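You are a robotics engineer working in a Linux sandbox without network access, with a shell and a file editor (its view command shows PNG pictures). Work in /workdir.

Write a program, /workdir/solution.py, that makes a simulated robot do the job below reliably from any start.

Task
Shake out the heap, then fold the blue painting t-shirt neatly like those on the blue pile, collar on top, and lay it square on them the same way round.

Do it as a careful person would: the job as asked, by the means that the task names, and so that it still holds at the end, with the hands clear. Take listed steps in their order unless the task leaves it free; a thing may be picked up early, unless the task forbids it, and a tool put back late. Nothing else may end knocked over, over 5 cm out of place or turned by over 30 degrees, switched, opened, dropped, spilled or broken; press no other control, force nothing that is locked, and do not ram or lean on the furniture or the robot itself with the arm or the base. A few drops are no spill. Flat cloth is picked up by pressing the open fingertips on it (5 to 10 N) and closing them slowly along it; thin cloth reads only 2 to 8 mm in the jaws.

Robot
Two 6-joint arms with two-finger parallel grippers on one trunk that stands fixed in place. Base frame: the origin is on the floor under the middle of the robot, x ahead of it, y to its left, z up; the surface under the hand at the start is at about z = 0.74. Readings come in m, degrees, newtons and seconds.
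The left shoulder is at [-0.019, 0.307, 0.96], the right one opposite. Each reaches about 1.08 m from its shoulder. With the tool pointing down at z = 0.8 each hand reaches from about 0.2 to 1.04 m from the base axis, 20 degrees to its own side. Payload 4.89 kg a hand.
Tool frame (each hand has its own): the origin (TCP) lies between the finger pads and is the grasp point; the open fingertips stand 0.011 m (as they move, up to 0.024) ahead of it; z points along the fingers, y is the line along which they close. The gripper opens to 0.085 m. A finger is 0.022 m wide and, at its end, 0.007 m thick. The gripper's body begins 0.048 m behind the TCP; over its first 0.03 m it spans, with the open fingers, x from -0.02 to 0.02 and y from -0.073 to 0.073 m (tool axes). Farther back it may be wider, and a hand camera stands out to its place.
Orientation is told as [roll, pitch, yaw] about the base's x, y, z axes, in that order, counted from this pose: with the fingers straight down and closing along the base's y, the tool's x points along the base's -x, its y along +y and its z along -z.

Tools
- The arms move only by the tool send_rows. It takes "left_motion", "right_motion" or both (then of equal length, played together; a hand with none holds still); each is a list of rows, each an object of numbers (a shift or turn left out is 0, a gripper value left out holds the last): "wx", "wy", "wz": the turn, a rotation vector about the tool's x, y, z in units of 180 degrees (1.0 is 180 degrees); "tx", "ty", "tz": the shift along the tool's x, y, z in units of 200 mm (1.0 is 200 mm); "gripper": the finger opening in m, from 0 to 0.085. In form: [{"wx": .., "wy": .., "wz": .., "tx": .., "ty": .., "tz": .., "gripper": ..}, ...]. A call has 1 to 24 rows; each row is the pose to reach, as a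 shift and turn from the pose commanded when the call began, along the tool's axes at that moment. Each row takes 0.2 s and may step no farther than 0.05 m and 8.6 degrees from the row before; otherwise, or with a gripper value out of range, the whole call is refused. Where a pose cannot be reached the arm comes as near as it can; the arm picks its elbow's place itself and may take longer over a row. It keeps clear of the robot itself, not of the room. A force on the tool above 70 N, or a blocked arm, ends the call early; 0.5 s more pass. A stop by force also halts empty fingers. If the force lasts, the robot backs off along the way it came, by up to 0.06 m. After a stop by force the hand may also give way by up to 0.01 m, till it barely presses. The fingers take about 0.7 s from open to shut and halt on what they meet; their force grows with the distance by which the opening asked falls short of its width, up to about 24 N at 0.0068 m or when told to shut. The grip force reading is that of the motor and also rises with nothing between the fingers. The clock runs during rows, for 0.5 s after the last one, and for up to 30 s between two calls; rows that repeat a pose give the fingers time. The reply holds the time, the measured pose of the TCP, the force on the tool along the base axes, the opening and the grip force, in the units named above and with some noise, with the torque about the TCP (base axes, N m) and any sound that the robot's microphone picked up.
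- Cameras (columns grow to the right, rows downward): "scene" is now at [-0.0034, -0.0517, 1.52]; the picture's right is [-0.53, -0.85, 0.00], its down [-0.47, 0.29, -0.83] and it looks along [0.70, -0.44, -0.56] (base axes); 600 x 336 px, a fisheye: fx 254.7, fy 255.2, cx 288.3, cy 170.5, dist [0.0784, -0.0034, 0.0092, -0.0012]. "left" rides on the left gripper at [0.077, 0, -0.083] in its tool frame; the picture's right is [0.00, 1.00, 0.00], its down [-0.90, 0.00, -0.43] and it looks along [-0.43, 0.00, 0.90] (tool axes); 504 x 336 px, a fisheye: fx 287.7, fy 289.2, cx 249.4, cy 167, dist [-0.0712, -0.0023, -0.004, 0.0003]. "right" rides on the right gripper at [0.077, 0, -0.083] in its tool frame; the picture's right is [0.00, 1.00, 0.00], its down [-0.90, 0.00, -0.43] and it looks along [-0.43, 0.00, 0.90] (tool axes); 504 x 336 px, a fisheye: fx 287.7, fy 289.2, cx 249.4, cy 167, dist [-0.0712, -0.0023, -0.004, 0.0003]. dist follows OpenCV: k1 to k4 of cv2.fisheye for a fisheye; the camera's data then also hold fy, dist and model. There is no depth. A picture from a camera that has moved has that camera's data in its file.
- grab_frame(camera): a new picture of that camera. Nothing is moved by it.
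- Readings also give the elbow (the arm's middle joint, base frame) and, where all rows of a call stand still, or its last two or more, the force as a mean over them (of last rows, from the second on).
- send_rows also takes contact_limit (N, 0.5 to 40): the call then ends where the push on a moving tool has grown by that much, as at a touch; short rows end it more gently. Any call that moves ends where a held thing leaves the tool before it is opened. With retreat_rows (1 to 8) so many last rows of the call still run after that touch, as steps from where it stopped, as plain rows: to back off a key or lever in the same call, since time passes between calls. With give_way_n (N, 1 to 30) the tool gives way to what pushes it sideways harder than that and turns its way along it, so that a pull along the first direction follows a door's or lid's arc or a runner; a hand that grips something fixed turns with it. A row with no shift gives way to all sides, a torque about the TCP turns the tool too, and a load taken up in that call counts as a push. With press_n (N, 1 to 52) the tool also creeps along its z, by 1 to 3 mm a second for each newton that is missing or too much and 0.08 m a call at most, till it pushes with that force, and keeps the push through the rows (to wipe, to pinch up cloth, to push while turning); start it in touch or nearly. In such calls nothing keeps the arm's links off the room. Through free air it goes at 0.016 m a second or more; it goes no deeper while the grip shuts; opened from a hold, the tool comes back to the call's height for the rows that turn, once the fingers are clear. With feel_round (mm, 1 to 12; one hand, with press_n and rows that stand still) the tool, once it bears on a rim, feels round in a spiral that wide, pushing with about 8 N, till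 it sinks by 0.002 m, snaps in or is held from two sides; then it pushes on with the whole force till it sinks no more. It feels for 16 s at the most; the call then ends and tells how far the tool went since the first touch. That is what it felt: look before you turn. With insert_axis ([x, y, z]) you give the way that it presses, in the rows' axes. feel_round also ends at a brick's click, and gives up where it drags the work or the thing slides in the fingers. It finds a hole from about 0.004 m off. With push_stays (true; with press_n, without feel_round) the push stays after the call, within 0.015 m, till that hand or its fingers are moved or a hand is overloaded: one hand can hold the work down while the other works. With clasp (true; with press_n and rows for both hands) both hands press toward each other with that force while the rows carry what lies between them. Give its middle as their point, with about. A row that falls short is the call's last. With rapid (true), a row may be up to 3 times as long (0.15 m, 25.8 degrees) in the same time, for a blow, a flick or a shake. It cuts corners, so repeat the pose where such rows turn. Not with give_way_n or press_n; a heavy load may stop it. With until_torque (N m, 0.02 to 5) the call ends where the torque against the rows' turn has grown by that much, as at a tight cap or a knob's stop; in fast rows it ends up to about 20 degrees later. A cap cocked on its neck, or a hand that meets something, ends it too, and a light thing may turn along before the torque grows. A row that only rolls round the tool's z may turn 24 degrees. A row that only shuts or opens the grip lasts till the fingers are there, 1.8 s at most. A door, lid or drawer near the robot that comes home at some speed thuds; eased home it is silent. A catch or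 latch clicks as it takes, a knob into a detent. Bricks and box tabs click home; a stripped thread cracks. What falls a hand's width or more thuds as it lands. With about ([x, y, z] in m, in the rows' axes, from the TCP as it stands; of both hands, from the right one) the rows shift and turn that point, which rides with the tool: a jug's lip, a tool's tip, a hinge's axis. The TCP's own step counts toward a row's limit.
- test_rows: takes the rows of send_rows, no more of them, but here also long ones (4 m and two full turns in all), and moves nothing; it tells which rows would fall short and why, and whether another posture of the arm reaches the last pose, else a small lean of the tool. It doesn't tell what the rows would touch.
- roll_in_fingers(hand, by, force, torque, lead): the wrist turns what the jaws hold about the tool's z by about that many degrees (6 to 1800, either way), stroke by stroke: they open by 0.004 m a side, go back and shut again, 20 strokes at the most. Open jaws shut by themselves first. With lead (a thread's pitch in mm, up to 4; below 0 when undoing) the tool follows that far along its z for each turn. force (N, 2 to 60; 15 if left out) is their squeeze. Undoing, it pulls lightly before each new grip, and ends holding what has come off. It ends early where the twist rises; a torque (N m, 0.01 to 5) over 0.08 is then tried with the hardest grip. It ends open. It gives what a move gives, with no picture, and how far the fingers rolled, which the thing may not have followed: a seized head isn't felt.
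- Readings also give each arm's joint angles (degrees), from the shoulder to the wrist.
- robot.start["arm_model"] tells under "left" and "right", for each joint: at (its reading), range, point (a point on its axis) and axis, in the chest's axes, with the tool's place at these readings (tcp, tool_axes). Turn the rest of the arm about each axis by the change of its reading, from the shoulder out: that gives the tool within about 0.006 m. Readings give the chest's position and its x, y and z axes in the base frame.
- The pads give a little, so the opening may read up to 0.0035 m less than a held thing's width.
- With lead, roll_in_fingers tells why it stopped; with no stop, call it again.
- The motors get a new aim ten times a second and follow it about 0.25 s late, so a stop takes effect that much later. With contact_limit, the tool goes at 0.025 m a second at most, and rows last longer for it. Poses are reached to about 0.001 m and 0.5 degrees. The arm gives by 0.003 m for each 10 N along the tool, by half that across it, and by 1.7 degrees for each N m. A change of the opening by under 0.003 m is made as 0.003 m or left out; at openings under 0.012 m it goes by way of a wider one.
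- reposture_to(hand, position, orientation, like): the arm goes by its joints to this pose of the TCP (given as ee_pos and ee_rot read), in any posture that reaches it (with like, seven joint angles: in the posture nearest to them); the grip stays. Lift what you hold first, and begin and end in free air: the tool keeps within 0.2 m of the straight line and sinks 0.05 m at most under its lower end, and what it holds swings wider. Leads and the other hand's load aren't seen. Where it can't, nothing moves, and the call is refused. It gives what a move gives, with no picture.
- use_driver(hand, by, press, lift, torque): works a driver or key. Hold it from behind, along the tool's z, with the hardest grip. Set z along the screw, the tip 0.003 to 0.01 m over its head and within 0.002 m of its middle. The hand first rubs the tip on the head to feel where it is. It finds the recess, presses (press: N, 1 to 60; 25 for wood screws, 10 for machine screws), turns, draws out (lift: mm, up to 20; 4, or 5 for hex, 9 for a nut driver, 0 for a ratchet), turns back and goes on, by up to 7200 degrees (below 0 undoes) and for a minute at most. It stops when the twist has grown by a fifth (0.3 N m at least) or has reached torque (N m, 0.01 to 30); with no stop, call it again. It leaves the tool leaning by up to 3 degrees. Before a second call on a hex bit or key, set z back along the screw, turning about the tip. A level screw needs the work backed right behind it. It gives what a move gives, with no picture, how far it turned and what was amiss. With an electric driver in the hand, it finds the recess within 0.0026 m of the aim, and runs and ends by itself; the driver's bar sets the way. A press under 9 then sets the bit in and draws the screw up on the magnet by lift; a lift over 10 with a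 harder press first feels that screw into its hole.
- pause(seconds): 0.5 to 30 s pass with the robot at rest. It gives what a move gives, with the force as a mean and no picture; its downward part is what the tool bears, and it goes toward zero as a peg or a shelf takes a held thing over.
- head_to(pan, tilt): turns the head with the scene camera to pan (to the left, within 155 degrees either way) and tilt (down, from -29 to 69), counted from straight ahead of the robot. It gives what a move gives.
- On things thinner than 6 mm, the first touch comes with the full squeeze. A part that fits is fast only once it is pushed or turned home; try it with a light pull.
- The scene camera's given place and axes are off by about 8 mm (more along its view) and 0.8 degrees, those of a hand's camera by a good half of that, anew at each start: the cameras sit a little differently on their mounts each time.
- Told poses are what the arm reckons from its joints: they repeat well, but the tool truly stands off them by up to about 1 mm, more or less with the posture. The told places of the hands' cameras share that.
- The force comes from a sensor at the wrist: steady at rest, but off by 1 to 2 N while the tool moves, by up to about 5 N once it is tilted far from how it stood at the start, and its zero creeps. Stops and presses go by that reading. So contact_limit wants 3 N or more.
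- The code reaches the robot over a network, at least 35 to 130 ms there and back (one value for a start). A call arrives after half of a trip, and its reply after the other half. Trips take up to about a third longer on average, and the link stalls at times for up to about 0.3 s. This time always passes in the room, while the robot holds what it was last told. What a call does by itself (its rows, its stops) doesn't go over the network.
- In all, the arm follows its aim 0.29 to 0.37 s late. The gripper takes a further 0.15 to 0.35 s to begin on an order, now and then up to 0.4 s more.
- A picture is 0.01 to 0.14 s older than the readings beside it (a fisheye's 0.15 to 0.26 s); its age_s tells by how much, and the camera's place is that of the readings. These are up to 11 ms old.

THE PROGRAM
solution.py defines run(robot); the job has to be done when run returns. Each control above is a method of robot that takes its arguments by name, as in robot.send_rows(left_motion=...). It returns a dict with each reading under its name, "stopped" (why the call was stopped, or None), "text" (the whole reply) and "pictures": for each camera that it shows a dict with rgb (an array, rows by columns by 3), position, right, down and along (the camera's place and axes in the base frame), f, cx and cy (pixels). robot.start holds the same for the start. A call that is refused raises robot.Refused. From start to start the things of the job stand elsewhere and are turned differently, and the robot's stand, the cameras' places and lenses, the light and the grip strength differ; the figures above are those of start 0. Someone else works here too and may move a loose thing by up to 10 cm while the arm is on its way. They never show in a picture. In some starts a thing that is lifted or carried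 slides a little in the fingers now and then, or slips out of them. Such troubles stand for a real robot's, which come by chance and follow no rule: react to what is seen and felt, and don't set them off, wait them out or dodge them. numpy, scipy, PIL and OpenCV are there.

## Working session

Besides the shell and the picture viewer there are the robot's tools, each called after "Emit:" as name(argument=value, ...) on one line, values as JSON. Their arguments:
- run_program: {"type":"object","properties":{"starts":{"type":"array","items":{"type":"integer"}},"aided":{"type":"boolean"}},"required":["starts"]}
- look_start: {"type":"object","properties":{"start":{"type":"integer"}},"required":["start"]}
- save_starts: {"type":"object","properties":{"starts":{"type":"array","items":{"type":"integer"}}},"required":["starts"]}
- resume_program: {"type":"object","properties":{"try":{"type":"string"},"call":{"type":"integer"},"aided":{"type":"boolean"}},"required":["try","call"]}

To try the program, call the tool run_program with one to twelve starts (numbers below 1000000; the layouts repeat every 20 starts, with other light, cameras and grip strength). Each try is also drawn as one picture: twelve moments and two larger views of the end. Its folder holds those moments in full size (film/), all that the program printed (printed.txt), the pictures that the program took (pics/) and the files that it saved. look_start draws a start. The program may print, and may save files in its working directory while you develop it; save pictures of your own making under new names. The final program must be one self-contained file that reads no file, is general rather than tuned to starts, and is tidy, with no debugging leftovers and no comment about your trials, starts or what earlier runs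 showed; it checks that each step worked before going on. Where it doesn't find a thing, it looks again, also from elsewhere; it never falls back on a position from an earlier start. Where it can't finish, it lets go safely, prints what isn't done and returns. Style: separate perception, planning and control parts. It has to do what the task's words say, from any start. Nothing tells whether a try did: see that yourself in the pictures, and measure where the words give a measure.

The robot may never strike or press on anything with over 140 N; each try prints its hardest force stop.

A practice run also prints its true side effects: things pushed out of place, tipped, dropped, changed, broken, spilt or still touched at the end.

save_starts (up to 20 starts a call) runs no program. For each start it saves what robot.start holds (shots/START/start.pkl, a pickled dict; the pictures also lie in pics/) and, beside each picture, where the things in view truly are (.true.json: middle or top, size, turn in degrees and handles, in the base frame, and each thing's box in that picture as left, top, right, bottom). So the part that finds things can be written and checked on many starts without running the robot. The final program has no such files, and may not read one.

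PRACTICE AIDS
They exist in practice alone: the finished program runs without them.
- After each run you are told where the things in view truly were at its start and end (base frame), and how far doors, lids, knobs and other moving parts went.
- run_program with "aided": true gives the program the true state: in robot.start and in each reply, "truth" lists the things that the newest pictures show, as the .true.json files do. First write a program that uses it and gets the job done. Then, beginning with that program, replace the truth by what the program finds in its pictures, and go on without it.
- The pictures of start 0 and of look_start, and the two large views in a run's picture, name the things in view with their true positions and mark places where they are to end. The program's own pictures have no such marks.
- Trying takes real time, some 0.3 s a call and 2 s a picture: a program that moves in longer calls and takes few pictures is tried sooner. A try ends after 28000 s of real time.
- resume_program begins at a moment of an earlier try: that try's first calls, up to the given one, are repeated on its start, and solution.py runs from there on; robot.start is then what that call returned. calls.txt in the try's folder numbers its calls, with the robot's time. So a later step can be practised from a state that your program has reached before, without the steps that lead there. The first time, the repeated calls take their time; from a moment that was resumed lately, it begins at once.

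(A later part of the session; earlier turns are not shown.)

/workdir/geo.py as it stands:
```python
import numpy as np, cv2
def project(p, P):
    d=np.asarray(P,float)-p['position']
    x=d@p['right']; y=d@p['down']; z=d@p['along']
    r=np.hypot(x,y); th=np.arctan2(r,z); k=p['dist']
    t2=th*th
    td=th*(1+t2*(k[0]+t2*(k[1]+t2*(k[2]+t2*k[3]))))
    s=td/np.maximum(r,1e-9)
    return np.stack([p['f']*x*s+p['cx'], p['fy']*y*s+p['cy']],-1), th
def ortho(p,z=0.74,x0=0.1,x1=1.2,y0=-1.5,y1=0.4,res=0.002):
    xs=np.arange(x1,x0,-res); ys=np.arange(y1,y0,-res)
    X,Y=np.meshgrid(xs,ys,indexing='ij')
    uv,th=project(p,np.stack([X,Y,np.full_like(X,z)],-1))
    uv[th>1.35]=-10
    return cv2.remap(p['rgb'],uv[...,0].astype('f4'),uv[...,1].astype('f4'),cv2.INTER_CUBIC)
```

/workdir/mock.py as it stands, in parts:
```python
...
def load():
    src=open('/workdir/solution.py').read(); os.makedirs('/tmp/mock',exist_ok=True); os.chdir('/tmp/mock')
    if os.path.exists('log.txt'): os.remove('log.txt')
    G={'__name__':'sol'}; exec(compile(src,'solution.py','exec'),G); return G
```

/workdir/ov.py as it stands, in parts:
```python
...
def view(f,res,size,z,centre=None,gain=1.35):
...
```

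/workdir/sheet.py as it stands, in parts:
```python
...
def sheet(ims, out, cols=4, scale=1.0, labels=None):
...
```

View /workdir/view/s.png

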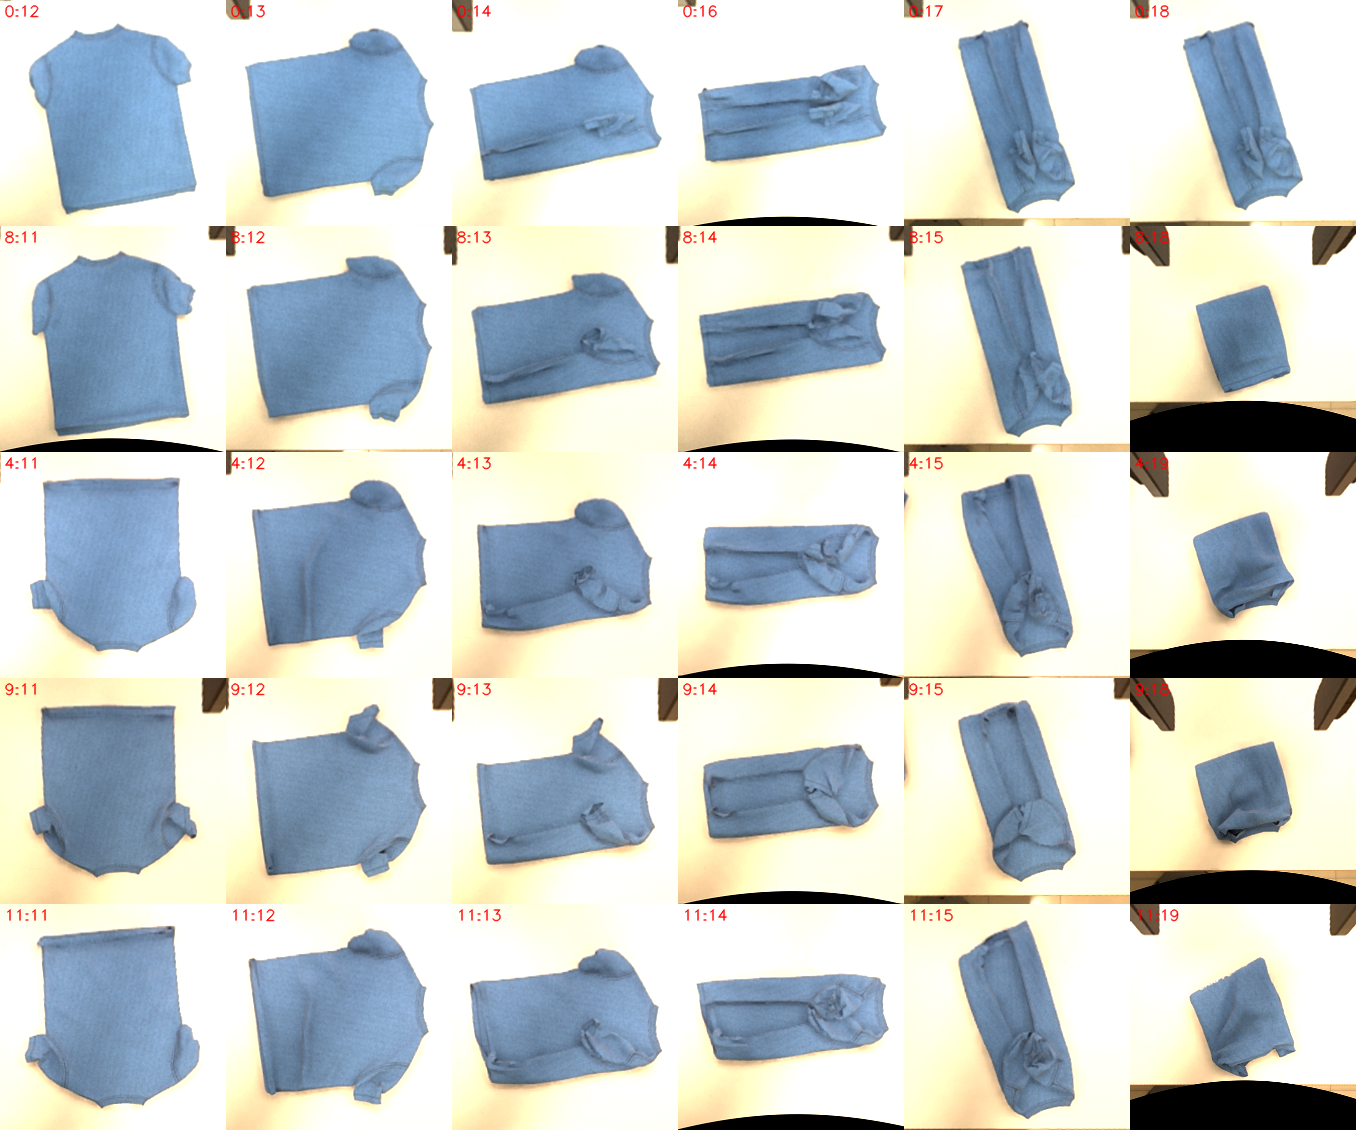

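```bash
cd /workdir && python - <<'EOF'
from ov import *
import cv2
ims=[]
for k in (8,4,9,11):
    fs=sorted(glob.glob(f'runs/014_start{k}/snap_*.pkl')); ims.append(view(fs[-2],0.001,0.336,0.79))
for k in (8,4,9,11):
    fs=sorted(glob.glob(f'runs/014_start{k}/snap_*.pkl')); p=pickle.load(open(fs[-1],'rb'))['pictures']['right']['rgb']; ims.append(cv2.resize(p[0:200,100:400],(336,224)))
sheet(ims,'view/s.png',4)
EOF
for k in 8 4 9 11; do grep truth runs/014_start$k/log.txt | tail -1 | cut -c1-260; done; grep -h "feel_height " runs/014_start*/log.txt | cut -c1-150
```

```text
   truth [[0.8280 0.0210 0.7910] [0.8050 -0.1120 0.7830] [0.8060 -0.1340 0.7920] [0.8150 -0.0270 0.7950]] neck [0.8520 0.0040 0.7830] open 0.2900 top 0.8220 c [0.7640 -0.0470 0.8000]
   truth [[0.7800 0.0210 0.7450] [0.6910 -0.1660 0.7870] [0.6850 -0.1200 0.8070] [0.7150 -0.0400 0.7880]] neck [0.7700 -0.0870 0.7830] open 0.3100 top 0.8280 c [0.6650 -0.0530 0.7970]
   truth [[0.7050 0.0690 0.7430] [0.7410 -0.1530 0.7420] [0.7150 -0.0780 0.7940] [0.6990 -0.0280 0.7980]] neck [0.7670 -0.0250 0.7820] open 0.3400 top 0.8220 c [0.6580 -0.0610 0.7930]
   truth [[0.7450 0.0670 0.7420] [0.7090 -0.1070 0.7870] [0.6260 -0.0520 0.7970] [0.6790 -0.0140 0.7920]] neck [0.7420 -0.0670 0.7830] open 0.3000 top 0.8240 c [0.6360 -0.0260 0.7960]
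[8.5s/10] c5 survey/feel_height 15 stop: None r: [0.6652, -0.0272, 0.8176] [0.1, -0.1, 0.0] F[0.2, 0.6, 0.8] g0.0 19.5
[10.8s/13] c5 survey/feel_height 15 stop: None r: [0.7868, -0.1285, 0.8124] [0.0, 0.0, -0.1] F[-0.1, -0.1, -0.1] g0.0 22.5
[8.4s/11] c5 survey/feel_height 15 stop: None r: [0.6287, -0.0273, 0.812] [0.5, -0.3, -0.1] F[0.2, 0.1, 0.2] g0.0 32.8
[9.5s/12] c5 survey/feel_height 15 stop: None r: [0.6236, -0.0553, 0.8139] [0.0, 0.0, 0.3] F[-0.3, -0.8, 0.5] g0.0 36.4
[8.7s/11] c5 survey/feel_height 15 stop: None r: [0.6991, -0.0896, 0.8161] [0.0, -0.2, -0.1] F[0.8, 0.2, 1.1] g0.0 27.9
[9.3s/11] c5 survey/feel_height 15 stop: None r: [0.6913, -0.126, 0.8102] [0.1, -0.1, -0.1] F[0.2, -0.5, -0.2] g0.0 21.2
[8.8s/11] c5 survey/feel_height 15 stop: None r: [0.6347, -0.0518, 0.81] [0.1, -0.2, 0.0] F[-0.7, 0.1, -0.1] g0.0 21.5
[9.6s/11] c5 survey/feel_height 15 stop: None r: [0.6728, -0.0732, 0.8127] [0.2, -0.1, 0.0] F[0.0, 0.2, 0.3] g0.0 28.5
[9.1s/11] c5 survey/feel_height 15 stop: None r: [0.7489, -0.1242, 0.8101] [-0.1, -0.3, -0.1] F[0.5, 0.0, 0.0] g0.0 33.2
[8.6s/11] c5 survey/feel_height 15 stop: None r: [0.6736, -0.0731, 0.8137] [0.2, -0.2, -0.1] F[0.0, -0.2, 0.4] g0.0 35.7
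[8.9s/10] c5 survey/feel_height 15 stop: None r: [0.6969, -0.0708, 0.813] [0.4, -0.2, -0.1] F[0.0, 0.0, 0.3] g0.0 19.7
[9.0s/11] c5 survey/feel_height 15 stop: None r: [0.6234, -0.0715, 0.8192] [-0.3, -0.1, -0.1] F[0.3, 0.5, 0.3] g0.0 34.6
```

View /workdir/view/s.png

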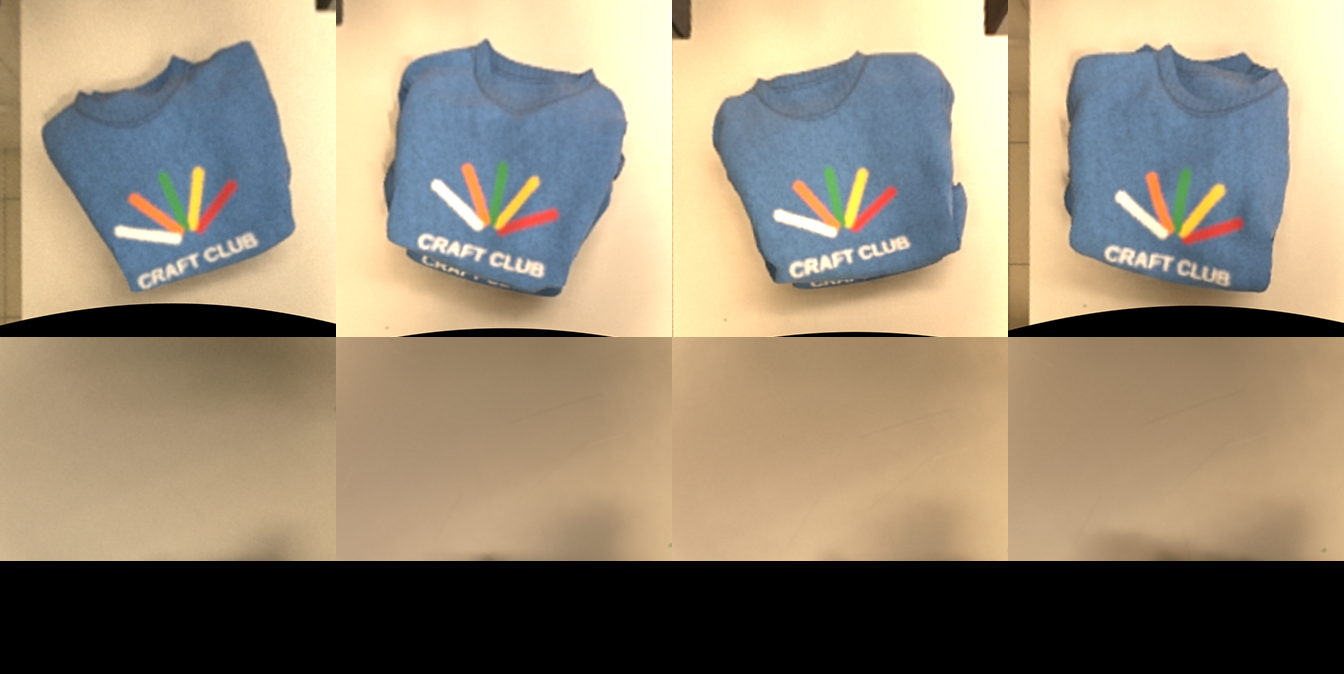

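```bash
cd /workdir && wc -l prog/*.py && cat prog/0_head.py prog/1_perception.py
```

```text
   64 prog/0_head.py
  280 prog/1_perception.py
  265 prog/2_planning.py
  198 prog/3_control.py
  165 prog/4_job.py
   50 prog/dev.py
    4 prog/variant.py
 1026 total
"""Shakes out a heaped t-shirt, folds it and lays it on the pile of its like.

Lengths are in metres and angles in degrees. Places on the table are (x, y) in
the base frame, and heights count from the table top.
"""
from dataclasses import dataclass

import cv2
import numpy as np
from scipy import ndimage, optimize
from scipy.spatial.transform import Rotation

TABLE_Z = 0.74
HANDS = ("left", "right")

# The cut of the shirt, lying flat.
BODY_WIDTH = 0.315
FULL_LENGTH = 0.43
PRINT_BAND = (0.19, 0.25)


class Setback(Exception):
    """A step did not come off; the scene has to be looked at afresh."""


class Lost(Exception):
    """The job cannot be finished."""


def unit(heading):
    return np.array([np.cos(np.radians(heading)), np.sin(np.radians(heading))])


def heading_of(vector):
    return float(np.degrees(np.arctan2(vector[1], vector[0])))


def wrap(angle, centre=0.0, period=360.0):
    return (angle - centre + period / 2) % period - period / 2 + centre


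class Frame:
    """Axes on the table: v runs along the heading, u to the left of it."""

    def __init__(self, origin, heading):
        self.origin = np.asarray(origin, float)
        self.heading = float(heading)
        self.u, self.v = unit(heading + 90), unit(heading)

    def at(self, u, v):
        return self.origin + np.multiply.outer(u, self.u) + np.multiply.outer(v, self.v)

    def local(self, place):
        offset = np.asarray(place) - self.origin
        return offset @ self.u, offset @ self.v

    def grid(self, us, vs):
        """Places for a map with a row for each v and a column for each u."""
        return self.at(*np.meshgrid(us, vs))

    def moved(self, u, v, turn=0.0):
        return Frame(self.at(u, v), self.heading + turn)


# ---------------------------------------------------------------- perception

CELL = 0.002
CHART_X = np.arange(0.2, 1.04, CELL)
CHART_Y = np.arange(-1.0, 0.22, CELL)
CHART = Frame((0, 0), 0).grid(CHART_Y, CHART_X)
CLOTH_HEIGHT = 0.004


class Camera:
    """A hand camera's picture; mount corrects its told place and axes."""

    def __init__(self, picture, mount=np.zeros(6)):
        self.picture = picture
        axes = np.column_stack([picture[name] for name in ("right", "down", "along")])
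        self.position = picture["position"] + axes @ mount[:3]
        self.axes = axes @ Rotation.from_rotvec(mount[3:]).as_matrix()

    def project(self, places, height):
        """Pixels of places at a height, and whether they are in plain view."""
        picture = self.picture
        level = np.broadcast_to(TABLE_Z + height, np.shape(places)[:-1])
        rays = (np.concatenate([places, level[..., None]], -1) - self.position) @ self.axes
        x, y, z = np.moveaxis(rays, -1, 0)
        radius = np.maximum(np.hypot(x, y), 1e-9)
        angle = np.arctan2(radius, z)
        scale = angle * np.polyval([*picture["dist"][::-1], 1], angle ** 2) / radius
        column = picture["f"] * x * scale + picture["cx"]
        row = picture["fy"] * y * scale + picture["cy"]
        rows, columns = picture["rgb"].shape[:2]
        framed = (angle < 1.1) & (column > 1) & (column < columns - 2) & (row > 1) & (row < rows - 2)
        behind_fingers = (y > 0.13 * z) & (np.abs(x) > 0.3 * z)
        return np.stack([column, row], -1), framed & ~behind_fingers

    def colours(self, places, height):
        pixels, seen = self.project(places, height)
        rgb = cv2.remap(self.picture["rgb"], pixels.astype(np.float32), None, cv2.INTER_CUBIC)
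        return rgb.astype(np.float32), seen


def is_blue(rgb):
    red, green, blue = np.moveaxis(cv2.GaussianBlur(rgb, (0, 0), 0.8), -1, 0)
    return (blue - red > 0.035 * (blue + red + 20)) & (blue - green > 0.005 * (blue + green + 20))


def disc(radius):
    size = 2 * round(radius / CELL) + 1
    return cv2.getStructuringElement(cv2.MORPH_ELLIPSE, (size, size))


def chart_cells(places):
    return ((places[..., ::-1] - [CHART_Y[0], CHART_X[0]]) / CELL).astype(np.float32)


class Patch:
    """A connected piece of blue cloth, as a map of the table."""

    def __init__(self, camera, mask, blue, seen):
        self.camera, self.mask = camera, mask
        self.printed = ndimage.binary_erosion(mask, iterations=2) & ~blue
        self.area = mask.sum() * CELL ** 2
        self.centre = CHART[mask].mean(0)
        self.whole = not (ndimage.binary_dilation(mask, iterations=3) & ~seen).any()
        contours, _ = cv2.findContours(mask.astype(np.uint8), cv2.RETR_EXTERNAL, cv2.CHAIN_APPROX_NONE)
        cells = max(contours, key=len)[:, 0]
        self.outline = CHART[cells[:, 1], cells[:, 0]]

    def covers(self, places):
        return cv2.remap(self.mask.astype(np.float32), chart_cells(places), None, cv2.INTER_LINEAR) > 0.5


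def find_patches(camera, height=CLOTH_HEIGHT, ignore=None):
    """The sizeable pieces of blue cloth in a picture, largest first."""
    rgb, seen = camera.colours(CHART, height)
    blue = is_blue(rgb) & seen
    if ignore is not None:
        blue &= ~ignore
    mask = cv2.morphologyEx(blue.astype(np.uint8), cv2.MORPH_CLOSE, disc(0.006))
    mask = ndimage.binary_fill_holes(mask).astype(np.uint8)
    labels, _ = ndimage.label(cv2.morphologyEx(mask, cv2.MORPH_OPEN, disc(0.004)))
    areas = np.bincount(labels.ravel())[1:] * CELL ** 2
    return [Patch(camera, labels == k + 1, blue, seen) for k in np.argsort(-areas) if areas[k] > 0.008]


def calibrate(pictures, mark, felt_height):
    """The camera's mount, from views of a print whose height has been felt."""
    search = np.arange(-0.09, 0.09, 0.001)
    grid = Frame(mark, 0).grid(search, search)
    mount, height = np.zeros(6), felt_height
    spots = [(90 + across, 90 + along) for across, along in ((-35, -10), (35, -10), (0, 20))]
    for _ in range(2):
        cameras = [Camera(picture, mount) for picture in pictures]
        maps = [cv2.GaussianBlur(camera.colours(grid, height)[0], (0, 0), 1.5) for camera in cameras]
        sightings = []
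        for spot, (column, row) in enumerate(spots):
            pattern = maps[0][row - 22:row + 23, column - 22:column + 23]
            for picture, camera, chart in zip(pictures, cameras, maps):
                score = cv2.matchTemplate(chart, pattern, cv2.TM_CCOEFF_NORMED)
                if score.max() > 0.8:
                    top, left = peak(score) + 22
                    place = mark + search[0] + 0.001 * np.array([top, left])
                    sightings.append((picture, spot, camera.project(place, height)[0]))
        if len(sightings) < 2 * len(pictures):
            return None

        def misses(guess):
            errors = [Camera(picture, guess[:6]).project(guess[7 + 2 * spot:9 + 2 * spot], guess[6])[0] - pixel
                      for picture, spot, pixel in sightings]
            priors = (guess[:7] - [0, 0, 0, 0, 0, 0, felt_height]) / ([0.004] * 3 + [0.007] * 3 + [0.0015])
            return np.concatenate([np.ravel(errors) / 0.6, priors])

        start = np.concatenate([mount, [height], *(grid[row, column] for column, row in spots)])
        fit = optimize.least_squares(misses, start, loss="soft_l1", x_scale=0.01)
        mount, height = fit.x[:6], fit.x[6]
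    return mount if np.median(np.abs(fit.fun[:-7])) < 2 else None


def peak(score):
    """Row and column of a map's highest point, to a fraction of a cell."""
    row, column = np.unravel_index(np.argmax(score), score.shape)
    padded = np.pad(score, 1, mode="edge")[row:row + 3, column:column + 3]
    shifts = [(line[2] - line[0]) / (2 * (2 * line[1] - line[0] - line[2]) + 1e-9)
              for line in (padded[:, 1], padded[1])]
    return np.array([row, column]) + shifts


@dataclass
class Folded:
    """A folded shirt or a pile of them; its frame heads from the middle to the collar."""
    frame: Frame
    width: float
    length: float
    height: float
    fill: float

    def corners(self, margin=0.0):
        u, v = self.width / 2 + margin, self.length / 2 + margin
        return self.frame.at(np.array([u, u, -u, -u]), np.array([v, -v, -v, v]))

    def silhouette(self, camera):
        """The part of the table's map that it takes up or hides."""
        foot = self.corners(0.012)
        above = camera.position[2] - TABLE_Z
        top = camera.position[:2] + (foot - camera.position[:2]) * above / (above - self.height)
        hull = cv2.convexHull(chart_cells(np.vstack([foot, top])).round().astype(np.int32))
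        return cv2.fillConvexPoly(np.zeros(CHART.shape[:2], np.uint8), hull, 1) > 0


def measure_folded(patch, heading, height):
    """The rectangle of a folded shirt whose collar lies roughly toward a heading."""
    centre, _, angle = cv2.minAreaRect(patch.outline.astype(np.float32))
    frame = Frame(centre, wrap(angle, heading, 90))
    for _ in range(2):
        edges = Edges(patch, frame)
        frame = frame.moved(*edges.midline(-0.08, 0.05))
    edges = Edges(patch, frame)
    left, right = edges.sides(-0.08, 0.05)
    near, far = np.nanpercentile(edges.near, 25), np.nanpercentile(edges.far, 92)
    width, length = left - right, far - near
    return Folded(frame.moved(0, (near + far) / 2), width, length, height, patch.area / (width * length))


class Edges:
    """How far a patch reaches in a frame: left and right at each v, near and far at each u."""

    def __init__(self, patch, frame):
        self.us, self.vs = np.arange(-0.3, 0.3, CELL), np.arange(-0.2, 0.55, CELL)
        mask = patch.covers(frame.grid(self.us, self.vs))
        self.right, self.left = self.ends(mask, self.us)
        self.near, self.far = self.ends(mask.T, self.vs)

    @staticmethod
    def ends(mask, places):
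        low, high = places[mask.argmax(1)], places[::-1][mask[:, ::-1].argmax(1)]
        return np.where(mask.any(1), [low - CELL / 2, high + CELL / 2], np.nan)

    def line(self, side, start, end):
        """Offset at v = 0 and slope of one side between two values of v."""
        use = (self.vs > start) & (self.vs < end) & np.isfinite(side)
        if use.sum() < 10:
            raise Setback("the cloth has no edge where one should be")
        vs, us = self.vs[use], side[use]
        half = len(vs) // 2
        slope = np.median((us[half:2 * half] - us[:half]) / (vs[half:2 * half] - vs[:half]))
        return np.median(us - slope * vs), slope

    def midline(self, start, end):
        """The shift and turn that put the frame midway between the sides."""
        offset, slope = np.mean([self.line(side, start, end) for side in (self.left, self.right)], 0)
        return offset, 0.0, np.degrees(np.arctan(slope))

    def sides(self, start, end):
        use = (self.vs > start) & (self.vs < end)
        return np.nanmedian(self.left[use]), np.nanmedian(self.right[use])

    def middle(self, end, half_width):
        return np.nanmedian(end[np.abs(self.us) < half_width])


def find_hem(patch, width):
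    """Frame at the middle of a straight hem of that width with straight sides, and how well it fits."""
    cell, band = 0.004, 0.016
    us = np.arange(-round((width / 2 + band) / cell), round((width / 2 + band) / cell) + 1) * cell
    vs = np.arange(-band, 0.18, cell)
    depth = np.minimum(width / 2 - np.abs(us)[None], vs[:, None])
    pattern = (np.sign(depth) * (np.abs(depth) > 0.006) * (depth < band + 0.001)).astype(np.float32)
    pattern /= np.abs(pattern).sum()
    span = np.arange(-0.36, 0.36, cell)
    best, best_frame = -1.0, None
    for heading in range(0, 360, 3):
        frame = Frame(patch.centre, heading)
        cloth = patch.covers(frame.grid(span, span)).astype(np.float32) * 2 - 1
        score = cv2.matchTemplate(cloth, pattern, cv2.TM_CCORR)
        if score.max() > best:
            row, column = np.unravel_index(np.argmax(score), score.shape)
            best, best_frame = score.max(), frame.moved(span[column] - us[0], span[row] - vs[0])
    return best_frame, best


class Laid:
    """A shirt lying with its hem straight; its frame heads from the middle of the hem to the collar."""

    def __init__(self, patch, frame, fit):
        self.fit = fit
        for _ in range(2):
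            frame = frame.moved(*Edges(patch, frame).midline(0.03, 0.2))
        edges = Edges(patch, frame)
        self.patch, self.frame = patch, frame.moved(0, edges.middle(edges.near, 0.07))
        self.edges = edges = Edges(patch, self.frame)
        self.width = np.subtract(*edges.sides(0.03, 0.2))
        self.length = np.nanmax(edges.far[np.abs(edges.us) < 0.08])
        u, v = self.frame.local(CHART[patch.printed])
        self.face_up = np.sum((np.abs(u) < 0.09) & (v > PRINT_BAND[0]) & (v < PRINT_BAND[1])) > 30
        self.u, self.v = self.frame.local(patch.outline)
        shoulders = np.interp([-0.085, 0.085], edges.us, edges.far)
        self.lies_open = self.length > FULL_LENGTH - 0.03 and shoulders.min() > self.length - 0.055

    def lies_at(self, frame):
        return (np.linalg.norm(self.frame.origin - frame.origin) < 0.035
                and abs(wrap(self.frame.heading - frame.heading)) < 9)

    def hem_at(self, u):
        return np.interp(u, self.edges.us, self.edges.near)

    def extreme(self, score, allowed):
        """The (u, v) of the outline where a score is highest."""
        score = np.where(allowed, score, -np.inf)
        top = score > score.max() - 0.003
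        return np.array([self.u[top].mean(), self.v[top].mean()])

    def hem_corner(self, side):
        return self.extreme(side * self.u - self.v, self.v < 0.1)

    def sleeve_tip(self, side):
        return self.extreme(side * self.u, self.v > 0.15)


def find_laid(patch, width):
    frame, fit = find_hem(patch, width)
    shirt = Laid(patch, frame, fit) if fit > 0.8 else None
    return shirt if shirt is not None and abs(shirt.width - width) < 0.03 else None


def follow_print(before, folded, after, near, height):
    """Where a folded shirt seen in one picture lies in a later one, judged by its print."""
    us, vs = np.arange(-0.07, 0.071, CELL), np.arange(-0.085, 0.001, CELL)
    pattern = before.colours(folded.frame.grid(us, vs), folded.height)[0]
    reach = 0.06
    span_u = np.arange(us[0] - reach, us[-1] + reach, CELL)
    span_v = np.arange(vs[0] - reach, vs[-1] + reach, CELL)
    best, best_frame = -1.0, None
    for turn in range(-20, 21, 2):
        turned = near.moved(0, 0, turn)
        score = cv2.matchTemplate(after.colours(turned.grid(span_u, span_v), height)[0], pattern, cv2.TM_CCOEFF_NORMED)
        if score.max() > best:
            row, column = peak(score) * CELL - reach
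            best, best_frame = score.max(), turned.moved(column, row)
    return best_frame if best > 0.5 else None
```

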